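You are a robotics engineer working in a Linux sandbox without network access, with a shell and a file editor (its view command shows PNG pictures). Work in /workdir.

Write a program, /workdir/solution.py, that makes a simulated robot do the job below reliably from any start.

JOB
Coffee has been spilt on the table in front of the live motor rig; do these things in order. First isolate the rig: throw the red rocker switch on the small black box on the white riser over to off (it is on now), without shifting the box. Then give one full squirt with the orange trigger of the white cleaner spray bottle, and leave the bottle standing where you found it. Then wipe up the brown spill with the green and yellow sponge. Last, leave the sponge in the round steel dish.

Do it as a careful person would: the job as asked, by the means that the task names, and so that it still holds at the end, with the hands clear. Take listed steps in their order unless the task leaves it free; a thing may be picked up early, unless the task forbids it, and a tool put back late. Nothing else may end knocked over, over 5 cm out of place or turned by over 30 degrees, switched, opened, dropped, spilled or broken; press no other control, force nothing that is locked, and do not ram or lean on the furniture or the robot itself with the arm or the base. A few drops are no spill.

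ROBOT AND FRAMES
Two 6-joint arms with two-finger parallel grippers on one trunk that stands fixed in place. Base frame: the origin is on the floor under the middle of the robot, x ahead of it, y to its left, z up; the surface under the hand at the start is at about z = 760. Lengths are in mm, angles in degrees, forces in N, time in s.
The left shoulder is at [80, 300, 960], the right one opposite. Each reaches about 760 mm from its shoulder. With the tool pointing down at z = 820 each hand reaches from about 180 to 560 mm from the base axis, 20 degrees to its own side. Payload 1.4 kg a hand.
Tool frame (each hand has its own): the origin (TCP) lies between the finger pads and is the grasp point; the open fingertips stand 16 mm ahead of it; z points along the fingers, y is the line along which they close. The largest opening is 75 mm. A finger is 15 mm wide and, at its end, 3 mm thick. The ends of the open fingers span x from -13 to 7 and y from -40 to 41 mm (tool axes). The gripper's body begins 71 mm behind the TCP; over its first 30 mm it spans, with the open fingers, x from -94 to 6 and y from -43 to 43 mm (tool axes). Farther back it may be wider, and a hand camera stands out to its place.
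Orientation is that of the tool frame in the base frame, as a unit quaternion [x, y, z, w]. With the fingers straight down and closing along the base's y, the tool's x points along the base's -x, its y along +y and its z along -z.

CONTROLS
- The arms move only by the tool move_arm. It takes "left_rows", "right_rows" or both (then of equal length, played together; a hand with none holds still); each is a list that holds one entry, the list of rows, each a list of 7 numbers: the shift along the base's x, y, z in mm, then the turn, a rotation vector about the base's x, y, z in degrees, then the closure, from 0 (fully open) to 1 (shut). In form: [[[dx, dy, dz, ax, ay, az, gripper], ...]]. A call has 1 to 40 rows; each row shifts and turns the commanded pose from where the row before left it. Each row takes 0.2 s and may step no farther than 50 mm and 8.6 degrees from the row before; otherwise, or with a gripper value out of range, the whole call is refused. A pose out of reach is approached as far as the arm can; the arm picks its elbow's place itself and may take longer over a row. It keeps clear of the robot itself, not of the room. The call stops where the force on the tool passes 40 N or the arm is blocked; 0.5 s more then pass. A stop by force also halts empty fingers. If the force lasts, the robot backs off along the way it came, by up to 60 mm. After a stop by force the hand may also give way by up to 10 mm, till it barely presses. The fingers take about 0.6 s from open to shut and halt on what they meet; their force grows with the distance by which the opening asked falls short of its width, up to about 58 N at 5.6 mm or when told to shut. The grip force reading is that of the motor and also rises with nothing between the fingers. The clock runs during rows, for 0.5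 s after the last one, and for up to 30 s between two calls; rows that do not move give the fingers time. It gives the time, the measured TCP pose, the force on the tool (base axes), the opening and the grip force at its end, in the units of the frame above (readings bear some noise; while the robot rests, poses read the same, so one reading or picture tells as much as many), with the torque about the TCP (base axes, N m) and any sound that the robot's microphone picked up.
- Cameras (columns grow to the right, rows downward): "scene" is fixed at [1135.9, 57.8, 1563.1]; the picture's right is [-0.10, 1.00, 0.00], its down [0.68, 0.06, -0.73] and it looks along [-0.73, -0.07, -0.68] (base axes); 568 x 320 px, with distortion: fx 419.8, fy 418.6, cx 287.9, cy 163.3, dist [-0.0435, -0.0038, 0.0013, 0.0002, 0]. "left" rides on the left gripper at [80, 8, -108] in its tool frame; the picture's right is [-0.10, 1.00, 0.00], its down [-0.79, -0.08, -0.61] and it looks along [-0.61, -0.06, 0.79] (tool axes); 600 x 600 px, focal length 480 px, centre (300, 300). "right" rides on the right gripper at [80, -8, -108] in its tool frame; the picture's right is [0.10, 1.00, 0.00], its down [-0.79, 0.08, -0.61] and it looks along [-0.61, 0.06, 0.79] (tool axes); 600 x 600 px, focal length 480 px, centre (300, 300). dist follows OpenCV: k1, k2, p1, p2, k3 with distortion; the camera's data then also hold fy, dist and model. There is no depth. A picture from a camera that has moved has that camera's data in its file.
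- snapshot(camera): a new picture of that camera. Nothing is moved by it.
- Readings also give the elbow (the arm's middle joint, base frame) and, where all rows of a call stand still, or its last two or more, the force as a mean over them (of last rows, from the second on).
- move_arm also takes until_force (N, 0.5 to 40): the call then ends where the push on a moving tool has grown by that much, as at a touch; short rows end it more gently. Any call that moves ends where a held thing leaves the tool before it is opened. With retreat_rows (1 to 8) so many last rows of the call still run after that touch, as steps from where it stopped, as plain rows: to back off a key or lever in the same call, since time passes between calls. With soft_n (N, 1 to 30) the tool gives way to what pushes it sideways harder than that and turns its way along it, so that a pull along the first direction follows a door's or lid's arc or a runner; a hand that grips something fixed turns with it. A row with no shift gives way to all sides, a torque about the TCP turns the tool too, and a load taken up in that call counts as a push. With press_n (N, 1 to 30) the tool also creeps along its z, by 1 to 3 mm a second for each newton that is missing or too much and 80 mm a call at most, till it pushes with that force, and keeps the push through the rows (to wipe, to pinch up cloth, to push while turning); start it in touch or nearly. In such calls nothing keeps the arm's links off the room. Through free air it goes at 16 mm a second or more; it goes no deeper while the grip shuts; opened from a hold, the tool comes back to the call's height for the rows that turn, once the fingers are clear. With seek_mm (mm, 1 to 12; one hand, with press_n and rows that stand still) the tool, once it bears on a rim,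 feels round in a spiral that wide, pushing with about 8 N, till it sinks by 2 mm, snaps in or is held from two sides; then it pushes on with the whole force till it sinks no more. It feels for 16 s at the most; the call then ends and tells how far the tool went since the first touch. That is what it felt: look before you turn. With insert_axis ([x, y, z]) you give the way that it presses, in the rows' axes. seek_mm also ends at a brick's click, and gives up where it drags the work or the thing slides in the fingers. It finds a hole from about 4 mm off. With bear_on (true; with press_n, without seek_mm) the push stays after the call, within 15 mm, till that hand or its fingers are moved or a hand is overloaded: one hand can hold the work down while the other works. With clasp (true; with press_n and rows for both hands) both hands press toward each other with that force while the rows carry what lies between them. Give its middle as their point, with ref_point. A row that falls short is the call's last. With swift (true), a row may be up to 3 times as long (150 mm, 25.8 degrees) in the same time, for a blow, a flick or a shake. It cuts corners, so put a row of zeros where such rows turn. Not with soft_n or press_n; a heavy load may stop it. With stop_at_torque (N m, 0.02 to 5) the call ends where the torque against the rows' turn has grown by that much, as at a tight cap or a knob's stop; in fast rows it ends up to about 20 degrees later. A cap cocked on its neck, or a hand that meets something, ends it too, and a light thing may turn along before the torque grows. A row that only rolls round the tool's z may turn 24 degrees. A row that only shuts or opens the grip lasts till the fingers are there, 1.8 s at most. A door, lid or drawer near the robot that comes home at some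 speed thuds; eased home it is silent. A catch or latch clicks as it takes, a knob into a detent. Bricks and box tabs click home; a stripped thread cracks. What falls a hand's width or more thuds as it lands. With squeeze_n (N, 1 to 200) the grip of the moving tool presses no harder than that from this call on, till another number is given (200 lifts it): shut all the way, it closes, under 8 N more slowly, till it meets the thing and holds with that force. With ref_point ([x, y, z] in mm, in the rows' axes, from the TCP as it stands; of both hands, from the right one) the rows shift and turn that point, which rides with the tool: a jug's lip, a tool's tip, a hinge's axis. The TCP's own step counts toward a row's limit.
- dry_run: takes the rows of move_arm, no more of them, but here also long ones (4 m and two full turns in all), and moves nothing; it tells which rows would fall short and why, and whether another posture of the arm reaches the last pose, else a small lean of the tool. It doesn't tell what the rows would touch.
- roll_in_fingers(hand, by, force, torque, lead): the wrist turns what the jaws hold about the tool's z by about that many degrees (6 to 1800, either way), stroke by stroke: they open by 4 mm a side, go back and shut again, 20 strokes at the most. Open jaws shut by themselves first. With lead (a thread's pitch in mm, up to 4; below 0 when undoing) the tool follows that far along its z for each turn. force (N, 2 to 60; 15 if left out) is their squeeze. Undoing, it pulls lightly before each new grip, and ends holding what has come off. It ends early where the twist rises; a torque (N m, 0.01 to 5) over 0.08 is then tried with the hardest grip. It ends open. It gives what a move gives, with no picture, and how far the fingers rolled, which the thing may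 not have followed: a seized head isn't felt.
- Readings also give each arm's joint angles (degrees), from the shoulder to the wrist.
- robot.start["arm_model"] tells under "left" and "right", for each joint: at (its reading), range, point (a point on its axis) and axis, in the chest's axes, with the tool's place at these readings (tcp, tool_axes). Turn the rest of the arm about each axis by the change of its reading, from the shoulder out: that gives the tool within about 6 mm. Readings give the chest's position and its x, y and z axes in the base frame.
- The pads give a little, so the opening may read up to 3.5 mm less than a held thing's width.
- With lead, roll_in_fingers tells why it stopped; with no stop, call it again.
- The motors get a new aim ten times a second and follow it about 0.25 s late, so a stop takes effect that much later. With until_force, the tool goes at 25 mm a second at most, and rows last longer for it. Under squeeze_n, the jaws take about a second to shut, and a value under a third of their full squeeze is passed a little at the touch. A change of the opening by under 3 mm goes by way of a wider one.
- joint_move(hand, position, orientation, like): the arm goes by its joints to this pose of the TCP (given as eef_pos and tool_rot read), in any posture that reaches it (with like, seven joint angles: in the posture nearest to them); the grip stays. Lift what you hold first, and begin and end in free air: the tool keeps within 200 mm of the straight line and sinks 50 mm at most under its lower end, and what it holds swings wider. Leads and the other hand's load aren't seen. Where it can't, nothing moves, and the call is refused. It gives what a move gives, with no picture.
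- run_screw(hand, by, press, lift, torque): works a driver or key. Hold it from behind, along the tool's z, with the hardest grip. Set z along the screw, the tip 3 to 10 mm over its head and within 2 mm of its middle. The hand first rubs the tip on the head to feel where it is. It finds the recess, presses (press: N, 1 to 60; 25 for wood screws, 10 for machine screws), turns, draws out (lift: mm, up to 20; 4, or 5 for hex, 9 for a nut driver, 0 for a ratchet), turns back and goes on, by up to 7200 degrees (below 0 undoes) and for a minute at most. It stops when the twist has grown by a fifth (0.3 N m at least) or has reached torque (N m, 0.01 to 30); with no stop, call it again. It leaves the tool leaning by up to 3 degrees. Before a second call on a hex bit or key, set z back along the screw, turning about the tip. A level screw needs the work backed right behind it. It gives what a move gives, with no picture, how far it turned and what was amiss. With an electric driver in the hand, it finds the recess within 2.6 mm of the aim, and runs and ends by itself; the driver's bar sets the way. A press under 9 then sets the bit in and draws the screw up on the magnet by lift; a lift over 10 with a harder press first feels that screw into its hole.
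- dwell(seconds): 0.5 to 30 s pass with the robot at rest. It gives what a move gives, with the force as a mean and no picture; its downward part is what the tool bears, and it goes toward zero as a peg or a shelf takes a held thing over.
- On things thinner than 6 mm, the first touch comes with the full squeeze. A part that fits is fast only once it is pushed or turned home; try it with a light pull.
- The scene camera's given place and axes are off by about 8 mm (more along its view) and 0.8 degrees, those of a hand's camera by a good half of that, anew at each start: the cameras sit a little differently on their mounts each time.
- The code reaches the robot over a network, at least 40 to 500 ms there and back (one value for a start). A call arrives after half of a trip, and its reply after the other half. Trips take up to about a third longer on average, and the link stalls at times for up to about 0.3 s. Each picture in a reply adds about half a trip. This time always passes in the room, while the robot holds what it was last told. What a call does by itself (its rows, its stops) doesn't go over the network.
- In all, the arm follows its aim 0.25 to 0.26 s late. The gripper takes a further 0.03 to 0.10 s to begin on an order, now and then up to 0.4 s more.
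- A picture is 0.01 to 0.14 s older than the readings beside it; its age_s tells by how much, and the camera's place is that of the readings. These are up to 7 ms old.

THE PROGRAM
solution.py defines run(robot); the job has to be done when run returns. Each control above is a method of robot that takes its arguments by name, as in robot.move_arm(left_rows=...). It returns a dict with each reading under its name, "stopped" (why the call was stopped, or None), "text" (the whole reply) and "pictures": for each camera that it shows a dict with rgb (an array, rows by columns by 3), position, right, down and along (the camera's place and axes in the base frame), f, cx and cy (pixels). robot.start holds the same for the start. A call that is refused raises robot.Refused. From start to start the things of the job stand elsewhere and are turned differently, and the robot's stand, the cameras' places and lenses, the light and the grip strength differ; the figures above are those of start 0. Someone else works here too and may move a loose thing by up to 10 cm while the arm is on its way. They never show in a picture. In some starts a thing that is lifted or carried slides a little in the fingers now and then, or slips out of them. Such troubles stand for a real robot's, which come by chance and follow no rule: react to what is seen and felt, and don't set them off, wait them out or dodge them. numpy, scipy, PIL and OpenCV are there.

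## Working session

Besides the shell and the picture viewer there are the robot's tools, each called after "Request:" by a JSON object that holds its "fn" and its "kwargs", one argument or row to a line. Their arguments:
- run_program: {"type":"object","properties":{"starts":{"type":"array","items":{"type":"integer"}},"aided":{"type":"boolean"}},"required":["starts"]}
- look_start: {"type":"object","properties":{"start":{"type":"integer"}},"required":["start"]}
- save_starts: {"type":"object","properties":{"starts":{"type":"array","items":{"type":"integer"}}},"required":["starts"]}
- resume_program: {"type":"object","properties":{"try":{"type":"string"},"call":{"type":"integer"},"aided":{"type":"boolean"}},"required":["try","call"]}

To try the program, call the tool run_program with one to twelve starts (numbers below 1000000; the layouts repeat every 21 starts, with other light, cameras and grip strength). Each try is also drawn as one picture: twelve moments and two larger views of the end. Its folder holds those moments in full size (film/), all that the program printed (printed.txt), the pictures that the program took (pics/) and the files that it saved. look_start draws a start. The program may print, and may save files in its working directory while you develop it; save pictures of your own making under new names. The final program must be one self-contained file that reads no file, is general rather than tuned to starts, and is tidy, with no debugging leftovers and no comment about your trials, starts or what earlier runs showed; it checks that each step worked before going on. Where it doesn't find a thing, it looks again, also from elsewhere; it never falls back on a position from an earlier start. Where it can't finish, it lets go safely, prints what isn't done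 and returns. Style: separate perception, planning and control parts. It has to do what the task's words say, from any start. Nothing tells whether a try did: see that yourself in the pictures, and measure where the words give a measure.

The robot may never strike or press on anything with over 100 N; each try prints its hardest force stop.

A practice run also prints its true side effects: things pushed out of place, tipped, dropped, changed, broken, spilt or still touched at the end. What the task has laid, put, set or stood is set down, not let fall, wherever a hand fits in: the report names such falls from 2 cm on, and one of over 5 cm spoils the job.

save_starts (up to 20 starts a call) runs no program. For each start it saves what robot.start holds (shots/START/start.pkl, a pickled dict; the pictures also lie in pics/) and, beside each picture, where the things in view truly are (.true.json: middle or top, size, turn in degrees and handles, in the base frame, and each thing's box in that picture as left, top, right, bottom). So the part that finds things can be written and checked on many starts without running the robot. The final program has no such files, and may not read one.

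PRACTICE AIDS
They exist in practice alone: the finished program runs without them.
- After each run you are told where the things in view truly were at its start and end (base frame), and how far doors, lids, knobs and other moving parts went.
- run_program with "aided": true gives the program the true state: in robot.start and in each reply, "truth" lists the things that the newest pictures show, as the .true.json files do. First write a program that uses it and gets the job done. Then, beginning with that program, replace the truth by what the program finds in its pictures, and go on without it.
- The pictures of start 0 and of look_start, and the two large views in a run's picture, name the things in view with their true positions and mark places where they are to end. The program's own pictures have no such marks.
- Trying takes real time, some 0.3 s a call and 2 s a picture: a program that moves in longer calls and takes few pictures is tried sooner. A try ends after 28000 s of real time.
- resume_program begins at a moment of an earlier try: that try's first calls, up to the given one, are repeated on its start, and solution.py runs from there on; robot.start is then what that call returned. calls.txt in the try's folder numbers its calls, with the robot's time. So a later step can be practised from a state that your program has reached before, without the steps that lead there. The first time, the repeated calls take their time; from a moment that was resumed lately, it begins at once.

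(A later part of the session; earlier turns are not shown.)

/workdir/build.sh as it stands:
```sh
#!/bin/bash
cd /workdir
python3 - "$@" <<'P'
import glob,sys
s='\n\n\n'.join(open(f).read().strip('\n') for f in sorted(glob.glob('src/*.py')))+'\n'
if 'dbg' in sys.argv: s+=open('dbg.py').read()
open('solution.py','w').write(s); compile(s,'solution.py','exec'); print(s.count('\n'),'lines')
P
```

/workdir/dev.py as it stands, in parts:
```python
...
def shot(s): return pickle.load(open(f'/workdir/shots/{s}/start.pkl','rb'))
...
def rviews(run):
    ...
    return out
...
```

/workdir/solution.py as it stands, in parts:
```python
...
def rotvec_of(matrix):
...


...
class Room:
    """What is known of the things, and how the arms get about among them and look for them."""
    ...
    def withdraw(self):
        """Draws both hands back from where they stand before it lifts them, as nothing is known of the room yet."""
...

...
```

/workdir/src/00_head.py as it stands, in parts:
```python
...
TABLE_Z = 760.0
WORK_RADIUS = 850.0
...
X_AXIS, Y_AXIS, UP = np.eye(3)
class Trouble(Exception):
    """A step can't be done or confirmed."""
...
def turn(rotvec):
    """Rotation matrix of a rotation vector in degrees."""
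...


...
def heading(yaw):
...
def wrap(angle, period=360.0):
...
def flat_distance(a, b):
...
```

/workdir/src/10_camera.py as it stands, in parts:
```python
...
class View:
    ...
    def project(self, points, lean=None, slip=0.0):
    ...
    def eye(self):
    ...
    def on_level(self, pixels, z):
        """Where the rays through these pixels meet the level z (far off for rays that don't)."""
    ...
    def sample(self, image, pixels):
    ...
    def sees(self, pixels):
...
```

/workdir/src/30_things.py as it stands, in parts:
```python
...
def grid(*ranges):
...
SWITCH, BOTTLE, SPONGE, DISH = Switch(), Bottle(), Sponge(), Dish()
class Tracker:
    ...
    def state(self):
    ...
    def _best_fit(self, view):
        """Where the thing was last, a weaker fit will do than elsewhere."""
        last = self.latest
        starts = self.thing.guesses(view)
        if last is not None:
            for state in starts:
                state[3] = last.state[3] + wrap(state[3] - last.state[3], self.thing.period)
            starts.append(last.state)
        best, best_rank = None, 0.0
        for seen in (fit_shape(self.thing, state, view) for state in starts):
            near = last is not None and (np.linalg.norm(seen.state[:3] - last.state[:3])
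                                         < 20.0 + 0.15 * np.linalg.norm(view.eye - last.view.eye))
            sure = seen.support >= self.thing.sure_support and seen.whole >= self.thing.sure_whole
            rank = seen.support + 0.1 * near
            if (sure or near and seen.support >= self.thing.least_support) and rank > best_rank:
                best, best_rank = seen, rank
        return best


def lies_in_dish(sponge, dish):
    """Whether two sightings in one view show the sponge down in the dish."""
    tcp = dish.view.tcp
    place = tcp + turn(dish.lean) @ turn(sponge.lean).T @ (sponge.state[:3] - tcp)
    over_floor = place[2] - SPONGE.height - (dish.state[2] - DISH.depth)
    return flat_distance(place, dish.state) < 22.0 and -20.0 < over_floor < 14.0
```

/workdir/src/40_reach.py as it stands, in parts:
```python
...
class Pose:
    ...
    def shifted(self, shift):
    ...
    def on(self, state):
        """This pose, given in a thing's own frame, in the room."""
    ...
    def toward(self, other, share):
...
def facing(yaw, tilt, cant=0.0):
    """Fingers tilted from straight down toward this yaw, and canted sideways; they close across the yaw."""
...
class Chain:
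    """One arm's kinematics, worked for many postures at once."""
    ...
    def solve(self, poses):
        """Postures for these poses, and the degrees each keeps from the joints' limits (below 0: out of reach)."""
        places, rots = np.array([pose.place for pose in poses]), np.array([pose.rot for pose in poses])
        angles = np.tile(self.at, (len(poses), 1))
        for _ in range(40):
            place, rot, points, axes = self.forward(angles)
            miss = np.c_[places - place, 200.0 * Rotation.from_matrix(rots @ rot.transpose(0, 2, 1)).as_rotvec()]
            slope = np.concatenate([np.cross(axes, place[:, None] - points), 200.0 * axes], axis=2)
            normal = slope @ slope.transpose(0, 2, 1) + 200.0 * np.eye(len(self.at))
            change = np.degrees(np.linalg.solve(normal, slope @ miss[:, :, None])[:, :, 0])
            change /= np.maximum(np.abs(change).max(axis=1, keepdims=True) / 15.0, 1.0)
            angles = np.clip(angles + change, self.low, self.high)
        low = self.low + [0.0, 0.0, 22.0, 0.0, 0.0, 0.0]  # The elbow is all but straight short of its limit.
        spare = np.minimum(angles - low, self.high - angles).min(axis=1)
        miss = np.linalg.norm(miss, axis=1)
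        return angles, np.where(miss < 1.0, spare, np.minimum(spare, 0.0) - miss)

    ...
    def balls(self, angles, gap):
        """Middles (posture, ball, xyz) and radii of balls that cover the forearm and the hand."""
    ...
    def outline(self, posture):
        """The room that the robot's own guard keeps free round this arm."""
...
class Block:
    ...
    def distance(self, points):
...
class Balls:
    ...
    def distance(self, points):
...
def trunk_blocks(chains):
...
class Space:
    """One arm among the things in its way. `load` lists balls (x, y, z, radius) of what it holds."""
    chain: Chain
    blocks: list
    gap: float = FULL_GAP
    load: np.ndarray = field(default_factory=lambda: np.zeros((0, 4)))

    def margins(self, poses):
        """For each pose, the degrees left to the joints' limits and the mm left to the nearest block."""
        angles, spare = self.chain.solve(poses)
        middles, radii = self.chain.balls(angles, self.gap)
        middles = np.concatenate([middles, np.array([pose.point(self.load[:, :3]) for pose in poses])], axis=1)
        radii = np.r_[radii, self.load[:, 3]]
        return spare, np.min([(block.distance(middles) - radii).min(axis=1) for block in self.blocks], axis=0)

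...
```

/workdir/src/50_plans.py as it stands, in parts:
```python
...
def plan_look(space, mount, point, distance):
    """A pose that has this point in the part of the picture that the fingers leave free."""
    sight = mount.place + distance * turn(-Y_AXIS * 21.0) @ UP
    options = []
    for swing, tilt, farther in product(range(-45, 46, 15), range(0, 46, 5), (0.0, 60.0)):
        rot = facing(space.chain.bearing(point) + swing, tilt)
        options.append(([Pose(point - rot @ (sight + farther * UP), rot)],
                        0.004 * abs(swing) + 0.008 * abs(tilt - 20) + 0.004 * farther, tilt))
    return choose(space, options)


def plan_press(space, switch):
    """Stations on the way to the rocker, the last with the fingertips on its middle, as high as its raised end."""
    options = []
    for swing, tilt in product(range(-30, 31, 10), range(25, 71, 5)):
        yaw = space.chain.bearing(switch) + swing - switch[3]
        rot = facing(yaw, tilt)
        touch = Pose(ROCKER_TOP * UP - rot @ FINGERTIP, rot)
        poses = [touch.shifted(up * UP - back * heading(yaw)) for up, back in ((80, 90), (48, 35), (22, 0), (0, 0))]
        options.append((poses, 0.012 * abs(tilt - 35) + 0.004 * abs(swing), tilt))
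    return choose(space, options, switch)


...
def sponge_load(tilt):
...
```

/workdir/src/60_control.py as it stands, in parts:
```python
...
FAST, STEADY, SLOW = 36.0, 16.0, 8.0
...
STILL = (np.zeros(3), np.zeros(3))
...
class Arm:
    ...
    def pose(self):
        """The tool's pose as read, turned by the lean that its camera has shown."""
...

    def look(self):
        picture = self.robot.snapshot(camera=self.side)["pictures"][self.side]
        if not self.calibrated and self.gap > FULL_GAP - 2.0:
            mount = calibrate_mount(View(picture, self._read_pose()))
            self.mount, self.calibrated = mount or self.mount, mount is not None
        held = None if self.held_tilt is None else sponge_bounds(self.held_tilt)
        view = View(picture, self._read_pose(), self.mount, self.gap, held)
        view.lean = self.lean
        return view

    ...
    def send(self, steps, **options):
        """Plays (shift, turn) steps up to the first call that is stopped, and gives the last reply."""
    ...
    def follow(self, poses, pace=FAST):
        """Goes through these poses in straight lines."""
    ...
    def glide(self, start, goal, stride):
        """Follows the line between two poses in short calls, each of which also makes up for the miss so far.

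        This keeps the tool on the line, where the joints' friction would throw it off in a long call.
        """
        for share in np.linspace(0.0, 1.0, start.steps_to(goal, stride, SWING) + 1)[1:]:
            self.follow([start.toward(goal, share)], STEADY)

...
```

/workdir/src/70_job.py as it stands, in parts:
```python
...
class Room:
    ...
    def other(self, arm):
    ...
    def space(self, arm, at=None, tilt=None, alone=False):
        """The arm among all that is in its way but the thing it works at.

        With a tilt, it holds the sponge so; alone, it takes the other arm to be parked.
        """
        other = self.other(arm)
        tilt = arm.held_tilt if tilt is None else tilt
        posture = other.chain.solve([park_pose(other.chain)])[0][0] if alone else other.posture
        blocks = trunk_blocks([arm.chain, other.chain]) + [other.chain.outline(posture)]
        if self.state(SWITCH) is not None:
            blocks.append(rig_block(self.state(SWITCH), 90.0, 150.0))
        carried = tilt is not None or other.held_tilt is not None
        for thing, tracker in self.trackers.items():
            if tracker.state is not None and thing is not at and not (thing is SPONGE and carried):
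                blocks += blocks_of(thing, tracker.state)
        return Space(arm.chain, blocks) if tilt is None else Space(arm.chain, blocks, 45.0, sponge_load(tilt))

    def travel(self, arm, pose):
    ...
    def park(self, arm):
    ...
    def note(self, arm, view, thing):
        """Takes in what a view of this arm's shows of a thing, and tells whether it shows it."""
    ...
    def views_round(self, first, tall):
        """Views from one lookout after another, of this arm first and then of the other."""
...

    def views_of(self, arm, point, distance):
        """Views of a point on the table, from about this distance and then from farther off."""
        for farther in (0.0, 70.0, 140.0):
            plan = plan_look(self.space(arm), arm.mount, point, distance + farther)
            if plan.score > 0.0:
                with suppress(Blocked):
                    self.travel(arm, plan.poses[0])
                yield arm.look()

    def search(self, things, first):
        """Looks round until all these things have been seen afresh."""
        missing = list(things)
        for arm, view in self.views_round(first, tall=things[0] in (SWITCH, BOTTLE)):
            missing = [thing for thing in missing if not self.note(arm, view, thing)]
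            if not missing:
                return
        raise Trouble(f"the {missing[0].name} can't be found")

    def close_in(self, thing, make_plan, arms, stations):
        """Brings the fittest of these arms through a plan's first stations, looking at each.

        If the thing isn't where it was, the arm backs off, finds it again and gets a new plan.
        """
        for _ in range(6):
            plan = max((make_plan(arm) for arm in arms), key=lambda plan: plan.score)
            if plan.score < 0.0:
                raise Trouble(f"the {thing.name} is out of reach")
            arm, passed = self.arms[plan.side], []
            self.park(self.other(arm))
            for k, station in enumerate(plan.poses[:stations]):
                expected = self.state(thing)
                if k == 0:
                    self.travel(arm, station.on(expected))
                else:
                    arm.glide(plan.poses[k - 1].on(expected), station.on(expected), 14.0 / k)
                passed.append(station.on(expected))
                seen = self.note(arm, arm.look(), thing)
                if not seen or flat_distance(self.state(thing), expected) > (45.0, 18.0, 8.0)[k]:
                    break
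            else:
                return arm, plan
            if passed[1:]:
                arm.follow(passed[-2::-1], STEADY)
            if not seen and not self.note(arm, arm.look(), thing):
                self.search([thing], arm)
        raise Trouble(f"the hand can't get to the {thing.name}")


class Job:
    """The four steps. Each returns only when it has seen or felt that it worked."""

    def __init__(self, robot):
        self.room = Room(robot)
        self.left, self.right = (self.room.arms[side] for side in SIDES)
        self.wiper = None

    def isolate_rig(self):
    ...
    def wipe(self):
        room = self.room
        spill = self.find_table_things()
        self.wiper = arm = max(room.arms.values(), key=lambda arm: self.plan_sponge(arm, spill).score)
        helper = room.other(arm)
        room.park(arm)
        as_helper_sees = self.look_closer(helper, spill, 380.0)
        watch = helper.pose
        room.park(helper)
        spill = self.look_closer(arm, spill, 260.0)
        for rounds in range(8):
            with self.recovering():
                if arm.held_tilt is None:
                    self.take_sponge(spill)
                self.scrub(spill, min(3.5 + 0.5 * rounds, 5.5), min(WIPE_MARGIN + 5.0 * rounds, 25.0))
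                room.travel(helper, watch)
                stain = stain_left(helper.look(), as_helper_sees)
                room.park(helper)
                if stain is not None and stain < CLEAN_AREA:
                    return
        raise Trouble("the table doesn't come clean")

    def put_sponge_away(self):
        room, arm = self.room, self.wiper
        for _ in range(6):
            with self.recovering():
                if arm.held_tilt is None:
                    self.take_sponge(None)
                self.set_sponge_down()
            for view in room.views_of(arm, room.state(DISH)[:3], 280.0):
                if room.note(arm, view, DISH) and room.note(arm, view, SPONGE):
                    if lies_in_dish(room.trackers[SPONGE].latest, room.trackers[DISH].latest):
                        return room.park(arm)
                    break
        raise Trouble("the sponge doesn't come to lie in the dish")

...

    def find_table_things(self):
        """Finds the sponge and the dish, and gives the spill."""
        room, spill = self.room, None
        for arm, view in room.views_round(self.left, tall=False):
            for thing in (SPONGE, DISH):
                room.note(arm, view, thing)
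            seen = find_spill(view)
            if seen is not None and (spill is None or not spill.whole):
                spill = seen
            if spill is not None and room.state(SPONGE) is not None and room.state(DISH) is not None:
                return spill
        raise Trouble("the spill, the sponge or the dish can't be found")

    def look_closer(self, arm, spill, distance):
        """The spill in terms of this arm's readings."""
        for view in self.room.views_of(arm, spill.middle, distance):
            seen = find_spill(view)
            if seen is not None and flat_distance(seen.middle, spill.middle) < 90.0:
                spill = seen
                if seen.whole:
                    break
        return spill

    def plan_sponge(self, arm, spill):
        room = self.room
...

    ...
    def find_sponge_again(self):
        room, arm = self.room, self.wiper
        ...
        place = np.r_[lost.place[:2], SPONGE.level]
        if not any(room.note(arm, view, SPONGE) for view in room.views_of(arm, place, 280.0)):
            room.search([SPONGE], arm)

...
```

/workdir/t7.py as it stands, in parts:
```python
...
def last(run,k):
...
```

View /workdir/mine/t.png

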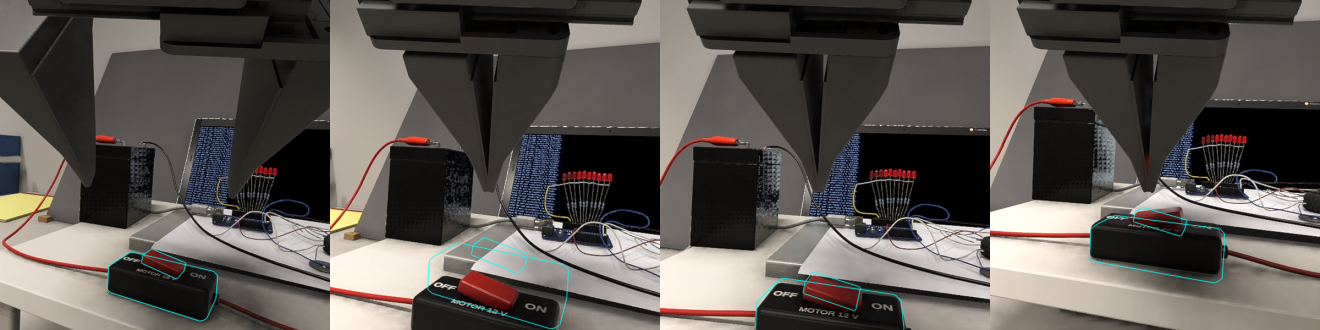

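```bash
cd /workdir && cat > t9.py <<'E'
from dev import *
from multiprocessing import Pool
def one(run):
    out=[]
    V=rviews(run)
    for n in range(1,len(V)):
        view=V[n](); colours=view.colours
        mask = (colours.match["brown"] * view.clear > 0.5).astype(np.uint8)
        mask = cv2.morphologyEx(mask, cv2.MORPH_OPEN, np.ones((3, 3), np.uint8))
        for contour in cv2.findContours(mask, cv2.RETR_EXTERNAL, cv2.CHAIN_APPROX_NONE)[0]:
            pixels = contour[:, 0].astype(float); outline = view.on_level(pixels, TABLE_Z); o=outline[:, :2].astype(np.float32)
            area = cv2.contourArea(o)
            if not 800 < area < 30000.0 or np.hypot(*outline.mean(axis=0)[:2]) > WORK_RADIUS: continue
            patch = cv2.drawContours(np.zeros_like(mask), [contour], 0, 1, cv2.FILLED)
            ring = cv2.dilate(patch, None, iterations=8) > cv2.dilate(patch, None, iterations=4); ring &= view.clear > 0
            if ring.sum()<20: continue
            plain = np.mean((np.abs(colours.warmth[ring]) < 0.25) & (colours.light[ring] > 0.4))
            rel=np.median(colours.light[patch > 0])/np.median(colours.light[ring]); L=colours.light[patch>0]
            if plain>.6 and rel<.55:
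                c=outline.mean(0); el=np.degrees(np.arcsin((view.eye[2]-760)/np.linalg.norm(view.eye-c)))
                out.append(f"{run} {n} at {c[:2].round()} A{area:.0f} px{patch.sum()} sol {area/cv2.contourArea(cv2.convexHull(o)):.2f} plain {plain:.2f} rel {rel:.2f} spread {(np.percentile(L,90)-np.percentile(L,10))/np.median(L):.2f} el {el:.0f}")
    return out
runs=[r.split('/')[-2] for r in sorted(glob.glob('runs/01[367]*/views.pkl'))]
with Pool(6) as p: L=sum(p.map(one,runs),[])
import re
def sp(l):
    x,y=map(float,re.search(r'\[(.*?)\]',l).group(1).split()); return 300<x<560 and -150<y<150
print('\n'.join(l for l in L if not sp(l)))
G=[l for l in L if sp(l)]; print(len(G))
for key in ('A','sol ','plain ','rel ','spread ','el '):
    v=np.array([float(re.search(' '+key+r'([0-9.]+)',l).group(1)) for l in G]); print(key,np.percentile(v,[0,5,25,50,75,95,100]).round(2).tolist())
E
python3 t9.py
```

```text
013_start3 13 at [539. 523.] A2208 px1650 sol 0.96 plain 1.00 rel 0.51 spread 1.18 el 38
013_start3 16 at [ 479. -233.] A937 px239 sol 0.82 plain 0.91 rel 0.54 spread 0.61 el 18
013_start3 17 at [ 481. -218.] A1017 px242 sol 0.83 plain 0.96 rel 0.53 spread 0.59 el 15
013_start4 20 at [ 511. -265.] A1589 px655 sol 0.87 plain 0.99 rel 0.46 spread 0.24 el 23
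013_start4 22 at [ 495. -262.] A1667 px402 sol 0.83 plain 0.95 rel 0.55 spread 0.43 el 15
013_start4 26 at [596. 521.] A5137 px4416 sol 0.81 plain 0.85 rel 0.54 spread 1.20 el 33
013_start4 27 at [577. 524.] A1790 px1241 sol 0.95 plain 0.76 rel 0.51 spread 0.92 el 36
013_start4 28 at [584. 533.] A1271 px687 sol 0.95 plain 0.84 rel 0.49 spread 0.88 el 37
013_start4 33 at [627. 512.] A10073 px5086 sol 0.81 plain 0.84 rel 0.54 spread 1.16 el 35
013_start4 37 at [627. 537.] A9555 px1711 sol 0.89 plain 0.68 rel 0.49 spread 1.25 el 23
013_start4 42 at [614. 531.] A6747 px1191 sol 0.80 plain 0.79 rel 0.48 spread 1.06 el 26
013_start8 16 at [ 576. -224.] A2448 px843 sol 0.84 plain 0.97 rel 0.46 spread 0.26 el 19
016_start10 13 at [ 451. -372.] A2652 px876 sol 0.73 plain 0.86 rel 0.51 spread 0.50 el 21
016_start10 14 at [521. 375.] A8517 px3357 sol 0.88 plain 0.88 rel 0.42 spread 1.50 el 23
016_start10 15 at [614. 500.] A19436 px3617 sol 0.87 plain 0.80 rel 0.42 spread 1.67 el 15
016_start10 16 at [632. 521.] A19959 px3031 sol 0.72 plain 0.81 rel 0.44 spread 1.33 el 12
016_start10 17 at [605. 456.] A5090 px887 sol 0.91 plain 0.86 rel 0.36 spread 0.35 el 10
016_start10 23 at [540. 454.] A2937 px2765 sol 0.96 plain 0.65 rel 0.54 spread 1.01 el 36
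016_start13 17 at [625. 425.] A5554 px1292 sol 0.79 plain 0.93 rel 0.41 spread 1.11 el 25
016_start13 18 at [618. 427.] A7959 px1587 sol 0.86 plain 0.95 rel 0.43 spread 1.33 el 26
016_start13 19 at [606. 414.] A8146 px1323 sol 0.87 plain 0.96 rel 0.45 spread 1.26 el 26
016_start13 21 at [634. 497.] A10499 px2959 sol 0.89 plain 0.94 rel 0.46 spread 1.18 el 21
016_start18 12 at [512. 519.] A4952 px3872 sol 0.95 plain 1.00 rel 0.52 spread 1.34 el 40
016_start18 13 at [556. 533.] A4503 px664 sol 0.90 plain 0.99 rel 0.44 spread 0.77 el 21
016_start18 14 at [ 471. -255.] A2365 px932 sol 0.72 plain 0.82 rel 0.55 spread 0.54 el 23
016_start20 13 at [560. 433.] A4000 px711 sol 0.89 plain 0.88 rel 0.38 spread 0.91 el 22
016_start20 14 at [ 492. -347.] A2687 px873 sol 0.74 plain 0.82 rel 0.54 spread 0.54 el 21
016_start20 21 at [533. 458.] A3885 px3570 sol 0.96 plain 0.66 rel 0.55 spread 1.04 el 25
016_start4 13 at [626. 488.] A4774 px667 sol 0.90 plain 0.89 rel 0.44 spread 1.01 el 20
016_start4 16 at [ 499. -304.] A991 px219 sol 0.86 plain 0.97 rel 0.48 spread 0.57 el 15
016_start4 22 at [580. 515.] A2340 px2113 sol 0.94 plain 0.69 rel 0.55 spread 0.97 el 35
017_start0 12 at [717. 361.] A1405 px257 sol 0.97 plain 0.93 rel 0.42 spread 1.02 el 22
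53
A [1750.0, 2819.8, 5019.0, 5600.0, 5925.0, 6317.8, 6532.0]
sol  [0.75, 0.85, 0.9, 0.91, 0.96, 0.97, 0.98]
plain  [0.75, 0.92, 1.0, 1.0, 1.0, 1.0, 1.0]
rel  [0.27, 0.28, 0.3, 0.31, 0.32, 0.33, 0.34]
spread  [0.32, 0.36, 0.42, 0.48, 0.52, 0.71, 0.78]
el  [25.0, 27.0, 37.0, 46.0, 49.0, 54.0, 61.0]
```

```bash
cd /workdir && cat > src/35_spill.py <<'E'
# ======================================================================================
# Perception: the spill
# ======================================================================================

@dataclass
class Spill:
    """The outline of a patch on the table."""
    outline: np.ndarray

    @property
    def middle(self):
        return (self.outline.min(axis=0) + self.outline.max(axis=0)) / 2

    def in_sight(self, view, border):
        """Whether this view shows all of the patch's place and so many mm of table round it."""
        spots = self.outline[:, None] + border * grid((-1, 0, 1), (-1, 0, 1), (0,))
        return bool(view.sees(view.project(spots.reshape(-1, 3))).all())


def find_spill(view, near=None):
    """The darkest even brown patch that lies on plain table (near this place, if one is given), or None."""
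    colours, best, best_shade = view.colours, None, 0.45
    mask = (colours.match["brown"] * view.clear > 0.5).astype(np.uint8)
    mask = cv2.morphologyEx(mask, cv2.MORPH_OPEN, np.ones((3, 3), np.uint8))
    for contour in cv2.findContours(mask, cv2.RETR_EXTERNAL, cv2.CHAIN_APPROX_NONE)[0]:
        spill = Spill(view.on_level(contour[:, 0].astype(float), TABLE_Z))
        area = cv2.contourArea(spill.outline[:, :2].astype(np.float32))
        steep = flat_distance(spill.middle, view.eye) < 2.6 * (view.eye[2] - TABLE_Z)
        if not 1500.0 < area < 30000.0 or not steep or near is not None and flat_distance(spill.middle, near) > 110.0:
            continue
        patch = cv2.drawContours(np.zeros_like(mask), [contour], 0, 1, cv2.FILLED)
        ring = cv2.dilate(patch, None, iterations=8) > cv2.dilate(patch, None, iterations=4)
        ring &= view.clear > 0
        if ring.sum() < 20:
            continue
        plain = np.mean((np.abs(colours.warmth[ring]) < 0.25) & (colours.light[ring] > 0.4))
        darkest, middling, lightest = np.percentile(colours.light[patch > 0], (10, 50, 90))
        shade = middling / np.median(colours.light[ring])
        if plain > 0.75 and lightest - darkest < 0.9 * middling and shade < best_shade:
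            best, best_shade = spill, shade
    return best


def stain_left(view, spill, pitch=2.0):
    """The area (mm2) on and round a spill's place that still has its tint; None if the place isn't in sight."""
    span = np.arange(-120.0, 120.1, pitch)
    spots = spill.middle + grid(span, span, (0.0,))
    outline = spill.outline[:, :2].astype(np.float32)
    outside = -np.array([cv2.pointPolygonTest(outline, spot, True) for spot in spots[:, :2].tolist()])
    pixels = view.project(spots)
    seen = view.sees(pixels)
    warmth = view.sample(cv2.GaussianBlur(view.colours.warmth, (0, 0), 2.0), pixels)
    near, around = seen & (outside < 18.0), seen & (outside > 18.0) & (outside < 45.0)
    if seen[outside < 8.0].mean() < 0.98:
        return None
    excess = warmth[near] - np.median(warmth[around])
    return float(np.sum(excess > 0.035) * pitch ** 2)
E
python3 - <<'P'
def sub(f,a,b):
    s=open(f).read(); assert s.count(a)==1,(f,a,s.count(a)); open(f,'w').write(s.replace(a,b))
# reach
sub('src/40_reach.py','''        low = self.low + [0.0, 0.0, 22.0, 0.0, 0.0, 0.0]  # The elbow is all but straight short of its limit.
        spare = np.minimum(angles - low, self.high - angles).min(axis=1)
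''','''        spare = np.minimum(angles - self.low, self.high - angles).min(axis=1)
        # With the elbow nearly straight, small moves of the tool set the arm swaying.
        spare = np.minimum(spare, 0.5 * (angles[:, 2] - 24.0))
''')
sub('src/40_reach.py','''    """One arm among the things in its way. `load` lists balls (x, y, z, radius) of what it holds."""
    chain: Chain
    blocks: list
''','''    """One arm, with its tool's lean, among the things in its way. `load` lists balls of what it holds."""
    chain: Chain
    lean: np.ndarray
    blocks: list
''')
sub('src/40_reach.py','''        angles, spare = self.chain.solve(poses)
        middles, radii = self.chain.balls(angles, self.gap)
''','''        upright = turn(-self.lean)
        angles, spare = self.chain.solve([Pose(pose.place, upright @ pose.rot) for pose in poses])
        middles, radii = self.chain.balls(angles, self.gap)
''')
# plans
sub('src/50_plans.py','turn(-Y_AXIS * 21.0)','turn(-Y_AXIS * 18.5)')
sub('src/50_plans.py','''        poses = [touch.shifted(up * UP - back * heading(yaw)) for up, back in ((80, 90), (48, 35), (22, 0), (0, 0))]
''','''        poses = [touch.shifted(shift) for shift in (rot @ [10, 0, -115], rot @ [-5, 0, -58], 22 * UP, 0 * UP)]
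''')
sub('src/50_plans.py','range(25, 71, 5)','range(25, 76, 5)')
# tracker
sub('src/30_things.py','''            near = last is not None and (np.linalg.norm(seen.state[:3] - last.state[:3])
                                         < 20.0 + 0.15 * np.linalg.norm(view.eye - last.view.eye))
''','''            near = last is not None and self._agree(seen, last)
''')
sub('src/30_things.py','''                best, best_rank = seen, rank
        return best
''','''                best, best_rank = seen, rank
        return best

    def _agree(self, seen, last):
        """Whether two sightings differ by no more than the way between their views accounts for."""
        way = np.linalg.norm(seen.view.eye - last.view.eye)
        return (np.linalg.norm(seen.state[:3] - last.state[:3]) < 20.0 + 0.15 * way
                and abs(wrap(seen.state[3] - last.state[3], self.thing.period)) < 14.0 + 0.02 * way)
''')
# control
sub('src/60_control.py','''    def look(self):
        picture =''','''    def rest(self):
        """Waits until the arm has stopped swaying."""
        for _ in range(6):
            before = self.pose.place
            self.send([STILL])
            if np.linalg.norm(self.pose.place - before) < 0.7:
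                return

    def look(self):
        self.rest()
        picture =''')
sub('src/60_control.py','self.follow([start.toward(goal, share)], STEADY)','self.follow([start.toward(goal, share)], stride / 3.0)')
# job
sub('src/70_job.py','''        return Space(arm.chain, blocks) if tilt is None else Space(arm.chain, blocks, 45.0, sponge_load(tilt))
''','''        if tilt is None:
            return Space(arm.chain, arm.lean, blocks)
        return Space(arm.chain, arm.lean, blocks, 45.0, sponge_load(tilt))
''')
s=open('src/70_job.py').read()
a=s.index('    def close_in('); b=s.index('class Job:')
s=s[:a]+'''    def close_in(self, thing, make_plan, arms, stations):
        """Brings the fittest of these arms through a plan's first stations, looking at each.

        If a look tells of other facts than those the plan was made for, the arm backs off and gets a new plan.
        """
        arm = None
        for _ in range(9):
            plans = {each: make_plan(each) for each in arms}
            arm = max(plans, key=lambda each: plans[each].score * (1.4 if each is arm else 1.0))
            plan, lean, passed = plans[arm], arm.lean, []
            if plan.score < 0.0:
                raise Trouble(f"the {thing.name} is out of reach")
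            self.park(self.other(arm))
            for k, station in enumerate(plan.poses[:stations]):
                expected = self.state(thing)
                if k == 0:
                    self.travel(arm, station.on(expected))
                else:
                    arm.glide(plan.poses[k - 1].on(expected), station.on(expected), 14.0 / k)
                passed.append(station.on(expected))
                seen = self.note(arm, arm.look(), thing)
                if not seen or flat_distance(self.state(thing), expected) > 12.0:
                    break
                if k == 0 and np.linalg.norm(arm.lean - lean) > 2.0:
                    break
            else:
                return arm, plan
            if passed[1:]:
                arm.follow(passed[-2::-1], STEADY)
            if not seen and not self.note(arm, arm.look(), thing):
                self.search([thing], arm)
        raise Trouble(f"the hand can't get to the {thing.name}")


'''+s[b:]
a=s.index('    def find_table_things('); b=s.index('    def plan_sponge(')
s=s[:a]+'''    def find_table_things(self):
        """Finds the sponge and the dish, and gives the spill."""
        room, spill = self.room, None
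        for arm, view in room.views_round(self.left, tall=False):
            for thing in (SPONGE, DISH):
                room.note(arm, view, thing)
            spill = spill or find_spill(view)
            if spill is not None and room.state(SPONGE) is not None and room.state(DISH) is not None:
                return spill
        raise Trouble("the spill, the sponge or the dish can't be found")

    def look_closer(self, arm, spill, distance):
        """The spill in terms of this arm's readings; the arm stays where it sees it with table all round."""
        for farther in (0.0, 0.0, 50.0, 100.0, 150.0):
            view = self.room.view_of(arm, spill.middle, distance + farther)
            seen = find_spill(view, spill.middle)
            spill = seen or spill
            if seen is not None and seen.in_sight(view, 22.0):
                return seen
        if seen is None:
            raise Trouble(f"the {arm.side} hand can't get a view of the spill")
        return seen

'''+s[b:]
a=s.index('    def views_of('); b=s.index('    def search(')
s=s[:a]+'''    def view_of(self, arm, point, distance):
        """A view of a point on the table, from about this distance if the arm can get there."""
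        plan = plan_look(self.space(arm), arm.mount, point, distance)
        if plan.score > 0.0:
            with suppress(Blocked):
                self.travel(arm, plan.poses[0])
        return arm.look()

    def views_of(self, arm, point):
        return (self.view_of(arm, point, distance) for distance in (280.0, 350.0, 420.0))

'''+s[b:]
s=s.replace('room.views_of(arm, room.state(DISH)[:3], 280.0)','room.views_of(arm, room.state(DISH)[:3])').replace('room.views_of(arm, place, 280.0)','room.views_of(arm, place)')
s=s.replace('self.look_closer(helper, spill, 380.0)','self.look_closer(helper, spill, 360.0)')
open('src/70_job.py','w').write(s)
P
./build.sh dbg; python3 t6.py | sort -u -k3,4 | cut -c1-150; grep -n "views_of\|\.whole" src/*.py | cut -c1-140
```

```text
1692 lines
[ 213.1 -428.6 1000. ] (array([[-40. , -13.3, 110.8,  74.5,  90. ,  -0. ]]), array([13.5]))
17 bottle [450.0, -187.0] | left press 0.89 t45 squeeze 0.96 t90 | right press 0.84 t40 squeeze 0.71 t90
18 bottle [450.0, -237.0] | left press 0.84 t50 squeeze 0.71 t90 | right press 0.90 t40 squeeze 0.62 t75
10 bottle [450.0, -287.0] | left press 0.79 t55 squeeze 0.49 t90 | right press 0.96 t35 squeeze 0.56 t75
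20 bottle [450.0, -288.0] | left press 0.79 t55 squeeze 0.48 t90 | right press 0.96 t35 squeeze 0.56 t75
 3 bottle [500.0, -187.0] | left press 0.79 t55 squeeze 1.00 t90 | right press 0.73 t55 squeeze 0.96 t90
 1 bottle [500.0, -237.0] | left press 0.74 t60 squeeze 0.84 t90 | right press 0.82 t45 squeeze 0.92 t90
 6 bottle [500.0, -287.0] | left press 0.70 t65 squeeze 0.11 t90 | right press 0.85 t45 squeeze 0.82 t85
 8 bottle [550.0, -187.0] | left press 0.70 t65 squeeze 1.00 t90 | right press 0.64 t65 squeeze 1.00 t90
 9 bottle [550.0, -237.0] | left press 0.66 t70 squeeze 0.63 t90 | right press 0.70 t60 squeeze 0.96 t90
 0 bottle [550.0, -287.0] | left press 0.43 t75 squeeze -1.59 t85 | right press 0.76 t55 squeeze 0.96 t90
src/20_fit.py:147:    seen.whole = float(in_sight.mean() / OUTLINE_SPOTS)
src/30_things.py:217:            sure = seen.support >= self.thing.sure_support and seen.whole >= self.thing.sure_whole
src/70_job.py:91:    def views_of(self, arm, point):
src/70_job.py:220:            for view in room.views_of(arm, room.state(DISH)[:3]):
src/70_job.py:347:        if not any(room.note(arm, view, SPONGE) for view in room.views_of(arm, place)):
```

```bash
cd /workdir && grep -n "scrub" runs/016_start10/trace.txt | sed -n 1,14p | cut -c1-300 | sed "s/{'left hand out of reach, approached as far as the arm can'://"; cat > t10.py <<'E'
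from dev import *
c=Chain(shot(10),'left'); c2=Chain(shot(10),'right'); V=rviews('016_start10')
for yaw in (-60,-45,-30,-15,0):
  for tilt in (10,18,25):
    p=Pose(np.array([286.8,-93.6,789.5]),facing(yaw,tilt)); q,sp=c.solve([p]); m,r=c.balls(q,45.)
    d=[(b.distance(m)-r)[0] for b in trunk_blocks([c,c2])]
    print(yaw,tilt,q[0],[(int(x.argmin()),round(x.min())) for x in d], m[0][d[0].argmin()])
E
python3 t10.py | head -15; grep "plan sponge" runs/016_start10/trace.txt
```

```text
121:99 t115 l travel<scrub n15 d[-23.7 -97.9  -6.1] -> [383.1 -14.3 814.6] F[-5.  5.  0.] gap 34.6/7.8 sponge=[387,-4,794] 
122:100 t116 l settle<scrub n3 d[ -3.5   0.4 -20.6] -> [380.6 -16.6 796.7] F[ 2. -1.  2.] gap 34.7/8.7 sponge=[385,-6,777] 
123:101 t118 l shift<scrub n4 d[ -9.    9.  -23.1] -> [380.3 -17.4 789.3] F[ 2. -0.  8.] gap 35.2/10.8 sponge=[386,-6,776] 
124:102 t120 l scrub<scrub n10 d[-108.  -80.    0.] -> [289.4 -92.8 791.1] F[4. 4. 6.] gap 35.4/9.1 sponge=[305,-77,776] 
125:103 t123 l scrub<scrub n11 d[116.1  95.3   0. ] -> [374.7 -18.6 790.4] F[-4. -2.  5.] gap 35.4/9.1 sponge=[377,-15,776] 
126:104 t126 l scrub<scrub n13 d[-102.9 -120.7    0. ] -> [ 301.  -114.8  790.5] F[1. 8. 6.] gap 35.4/9.1 sponge=[316,-98,776] 
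127:105 t129 l scrub<scrub n11 d[125.2  95.8   0. ] -> [395.3 -42.9 790.4] F[-5.  0.  6.] gap 35.4/8.9 sponge=[397,-38,776] 
128:106 t132 l scrub<scrub n13 d[-105.6 -123.7    0. ] -> [ 319.8 -141.3  791. ] F[1. 7. 7.] gap 35.4/8.8 sponge=[334,-125,776] 
129:107 t135 l scrub<scrub n12 d[127.3  97.    0. ] -> [418.  -67.2 791.7] F[-7.  1.  5.] gap 34.8/9.0 sponge=[419,-62,777] 
130:108 t136 l shift<scrub n3 d[ -5.7 -23.4  33.1] -> [416.5 -66.5 809.1] F[-5.  6.  1.] gap 34.7/8.2 sponge=[422,-55,788] 
131:109 t137 l settle<scrub n1 d[ 3.5  0.4 -3.1] -> [418.3 -65.8 801.1] F[-6.  8.  1.] gap 34.7/8.2 sponge=[423,-55,780] 
132:110 t139 l travel<scrub n5 d[-64.3 143.3   4.9] -> [351.9  74.3 799.8] F[ 2. -3. -3.] gap 34.7/8.4 sponge=[355,82,779] 
137:114 t146 l travel<scrub n3 d[ 28.5 -81.2   6.2] -> [383.6  -2.9 811.2] F[-4.  6.  1.] gap 34.7/8.0 sponge=[389,7,790] 
138:115 t147 l settle<scrub n3 d[ -3.1  -4.  -17.2] -> [381.5  -4.6 797.9] F[-4.  4.  2.] gap 34.7/8.5 sponge=[386,6,778] 
-60 10 [60.1 50.1 76.  43.9 90.   0.1] [(0, 100), (0, 190), (8, 192)] [ 194.4   66.8 1110.4]
-60 18 [60.1 43.1 89.3 29.6 90.   0.1] [(1, 103), (0, 176), (8, 193)] [ 199.9   57.2 1109.2]
-60 25 [60.1 38.3 99.5 17.2 90.   0.1] [(2, 99), (0, 166), (8, 194)] [ 205.9   46.7 1093.8]
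-45 10 [59.6 50.1 76.  44.3 92.5 14.4] [(16, 92), (0, 190), (12, 199)] [214.3 -21.1 887.2]
-45 18 [60.4 43.3 88.9 30.4 94.7 14.7] [(16, 83), (0, 177), (12, 198)] [205.4 -12.2 872. ]
-45 25 [61.1 38.6 98.8 18.4 96.7 14.7] [(16, 77), (0, 167), (12, 198)] [198.9  -5.7 857.3]
-30 10 [59.2 50.  76.1 45.2 94.9 28.8] [(16, 76), (0, 190), (12, 200)] [198.  -42.3 887.2]
-30 18 [60.7 43.9 87.7 32.8 99.1 29.4] [(16, 65), (0, 178), (12, 196)] [187.1 -36.  872. ]
-30 25 [ 62.1  39.6  96.7  22.1 103.   29.6] [(16, 57), (0, 169), (6, 190)] [179.1 -31.4 857.3]
-15 10 [58.8 49.9 76.2 46.7 96.9 43.4] [(16, 66), (0, 190), (16, 174)] [187.8 -67.1 887.2]
-15 18 [ 60.9  44.8  85.7  36.7 102.8  44.5] [(16, 54), (0, 180), (16, 171)] [175.6 -63.8 872. ]
-15 25 [ 62.9  41.3  93.1  28.2 108.3  45.1] [(16, 45), (0, 172), (16, 169)] [166.7 -61.4 857.3]
0 10 [58.5 49.8 76.3 48.6 98.5 58.1] [(16, 62), (0, 189), (16, 149)] [184.3 -93.6 887.2]
0 18 [ 61.1  46.2  83.1  41.8 105.7  59.9] [(16, 50), (0, 183), (16, 143)] [171.7 -93.6 872. ]
0 25 [ 63.5  43.8  88.3  36.2 112.2  61.2] [(16, 40), (0, 177), (16, 138)] [162.5 -93.6 857.3]
    plan sponge left score 0.96 tilt 25
```

View /workdir/runs/016_start10/film.png

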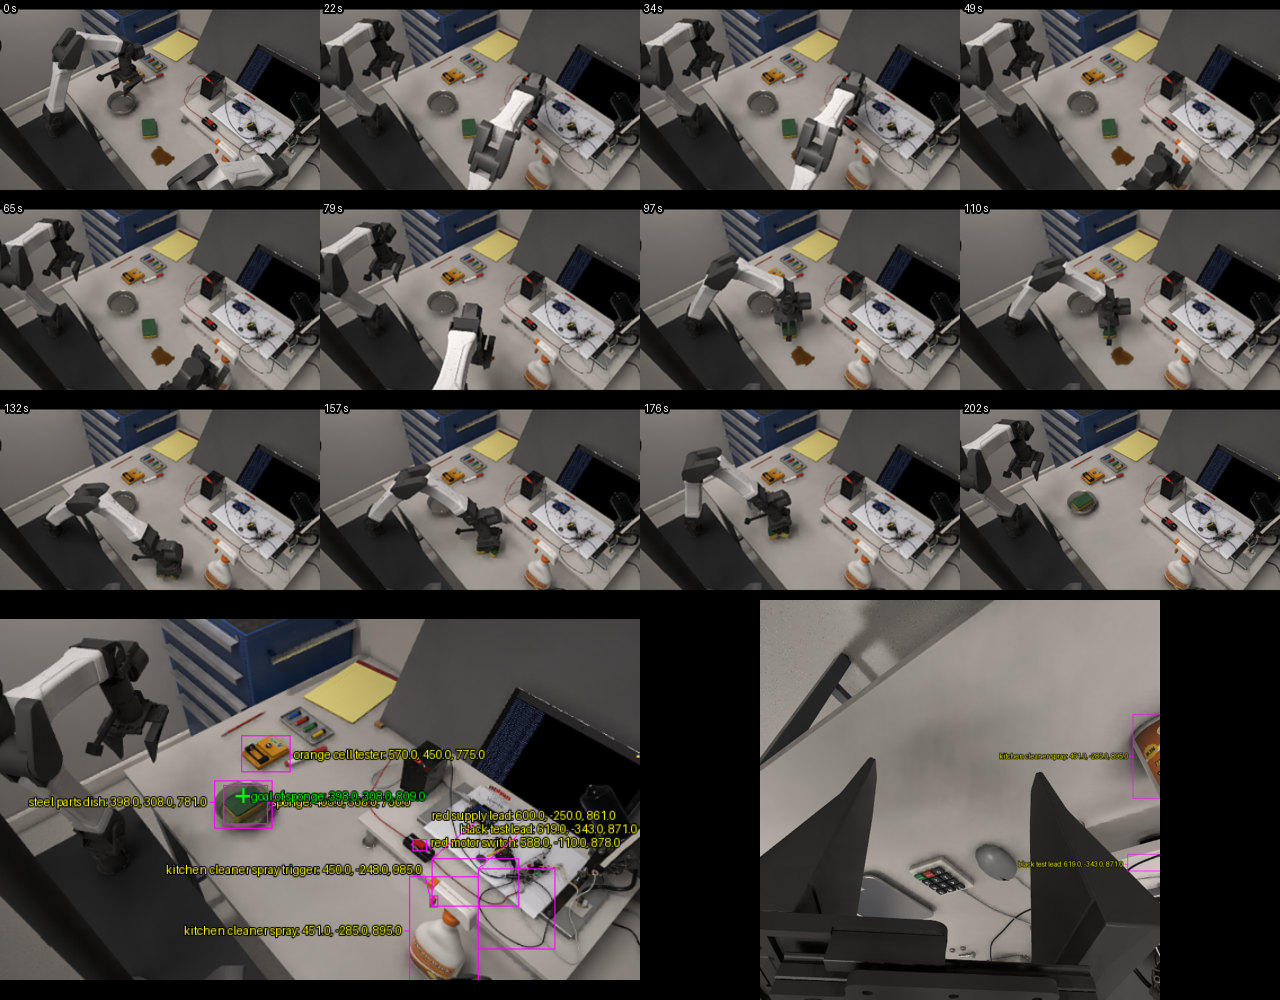

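```bash
cd /workdir && ./build.sh && cat >> solution.py <<'E'
def run(robot):
    import re
    room=Room(robot); room.withdraw(); arm=room.arms['left']; other=room.arms['right']; trunk=trunk_blocks([arm.chain,other.chain])
    def probe(a,b,n,label,blocks):
        here=arm.pose; rows=[[*(a.place-here.place),*rotvec_of(a.rot@here.rot.T),0.]]+[[*((b.place-a.place)/n),0,0,0,0.]]*n
        t=robot.dry_run(left_rows=[[[float(x) for x in r] for r in rows]])['text']
        m=re.search(r'row (\d+)',t)
        if not m: print(label,'free'); return
        p=a.toward(b,(int(m.group(1))-1)/n); q,sp=arm.chain.solve([p]); mid,r=arm.chain.balls(q,75.)
        d=np.min([(k.distance(mid)-r)[0] for k in blocks],axis=0)
        print(label,m.group(1),p.place.round(),'ball',d.argmin(),mid[0][d.argmin()].round(),'room',round(d.min()),re.findall(r'the arm \w+ [\w ]+',t)[:1])
    for y,z,yaw,tilt in ((-90,790,-40,25),(0,790,0,25),(0,790,-40,10),(150,790,0,25),(300,790,0,25),(0,860,0,25),(0,930,0,25),(0,1010,0,25),(100,1010,-35,0),(-150,970,0,90)):
        probe(Pose(np.array([420.,y,z]),facing(yaw,tilt)),Pose(np.array([180.,y,z]),facing(yaw,tilt)),38,(y,z,yaw,tilt),trunk)
    out=[other.chain.outline(other.posture)]
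    for x,z,yaw,tilt in ((400,970,0,90),(350,970,0,90),(300,1000,-45,30),(300,800,-45,25)):
        probe(Pose(np.array([x,-100.,z]),facing(yaw,tilt)),Pose(np.array([x,-400.,z]),facing(yaw,tilt)),38,(x,z,yaw,tilt),out)
E
```

```text
1626 lines
```

Request:
{"fn": "run_program", "kwargs": {
  "starts": [10]
}}

```text
start 10: the program ran to its end; ended at 6 s after 16 calls; force stops 0; side effects: sponge was laid on the spill, not wiped over it; picture: runs/018_start10/film.png
truly, at the start (base frame, mm): red motor switch middle [588.0, -110.0, 878.0], turned to 12.0 degrees (shut -12.0, open 12.0); kitchen cleaner spray trigger middle [450.0, -251.0, 985.0], turned to -0.0 degrees (shut 0.0, open 20.0); sponge middle [407.0, 95.0, 776.0]; steel parts dish middle [398.0, 308.0, 781.0], turned -23.0 degrees; kitchen cleaner spray middle [450.0, -287.0, 895.0], turned -90.0 degrees; left sprung contact middle [539.0, 477.0, 785.0], slid to -0.0 (shut 0.0, open 2.0); black test lead middle [619.0, -343.0, 871.0]; orange cell tester middle [570.0, 450.0, 775.0], turned -90.0 degrees; red supply lead middle [600.0, -250.0, 861.0]; marker pen middle [650.0, 360.0, 769.0], turned -10.0 degrees; white sensor cable middle [661.0, -397.0, 872.0]; black crocodile clip middle [667.0, -295.0, 886.0], turned -90.0 degrees; grey computer mouse middle [595.0, -617.0, 777.0], turned -90.0 degrees; black crocodile clip middle [696.0, -271.0, 893.0], turned -90.0 degrees; red battery lead middle [643.0, 50.0, 880.0]; yellow pointer middle [687.0, -240.0, 901.0], turned to 97.0 degrees (shut 0.0, open 140.0)
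truly, at the end (base frame, mm): red motor switch middle [588.0, -110.0, 878.0], turned to 12.0 degrees (shut -12.0, open 12.0); kitchen cleaner spray trigger middle [450.0, -251.0, 985.0], turned to -0.0 degrees (shut 0.0, open 20.0); sponge middle [407.0, 95.0, 776.0]; steel parts dish middle [398.0, 308.0, 781.0], turned -23.0 degrees; kitchen cleaner spray middle [450.0, -287.0, 895.0], turned -90.0 degrees; left sprung contact middle [539.0, 477.0, 785.0], slid to -0.0 (shut 0.0, open 2.0); orange cell tester middle [570.0, 450.0, 775.0], turned -90.0 degrees; black test lead middle [619.0, -343.0, 871.0]; red supply lead middle [600.0, -250.0, 861.0]
truly, parts that move: red motor switch turns from -12 (shut) to 12 (open) degrees: 12 at the start, 12 to 12 on the way, 12 at the end; kitchen cleaner spray trigger turns from 0 (shut) to 20 (open) degrees: -0 at the start, -0 to -0 on the way, -0 at the end; left sprung contact slides from 0 (shut) to 2 (open) mm: -0 at the start, -0 to -0 on the way, -0 at the end; yellow pointer turns from 0 (shut) to 140 (open) degrees: 97 at the start, 97 to 97 on the way, 97 at the end
(-90, 790, -40, 25) 26 [262. -90. 790.] ball 16 [167. -10. 858.] room 45 ['the arm would meet the robot']
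(0, 790, 0, 25) 21 [294.   0. 790.] ball 16 [169.   0. 858.] room 47 ['the arm would meet the robot']
(0, 790, -40, 10) 34 [212.   0. 790.] ball 16 [133.  66. 888.] room 11 ['the arm would meet the robot']
(150, 790, 0, 25) 21 [294. 150. 790.] ball 16 [169. 150. 858.] room 47 ['the arm would meet the robot']
(300, 790, 0, 25) 21 [294. 300. 790.] ball 16 [169. 300. 858.] room 17 ['the arm would meet the robot']
(0, 860, 0, 25) free
(0, 930, 0, 25) free
(0, 1010, 0, 25) free
(100, 1010, -35, 0) 1 [ 420.  100. 1010.] ball 0 [ 299.  164. 1144.] room 205 ['the arm reaches the last pose']
(-150, 970, 0, 90) 31 [ 231. -150.  970.] ball 7 [  81. -120. 1034.] room -24 []
(400, 970, 0, 90) 25 [ 400. -289.  970.] ball 6 [ 232. -282. 1052.] room 8 ['the arm is stretched']
(350, 970, 0, 90) 27 [ 350. -305.  970.] ball 6 [ 182. -294. 1052.] room -29 ['the arm is stretched']
(300, 1000, -45, 30) 12 [ 300. -187. 1000.] ball 20 [ 273. -218. 1051.] room 98 []
(300, 800, -45, 25) 19 [ 300. -242.  800.] ball 6 [ 291. -250.  985.] room 55 ['the arm is stretched']
```

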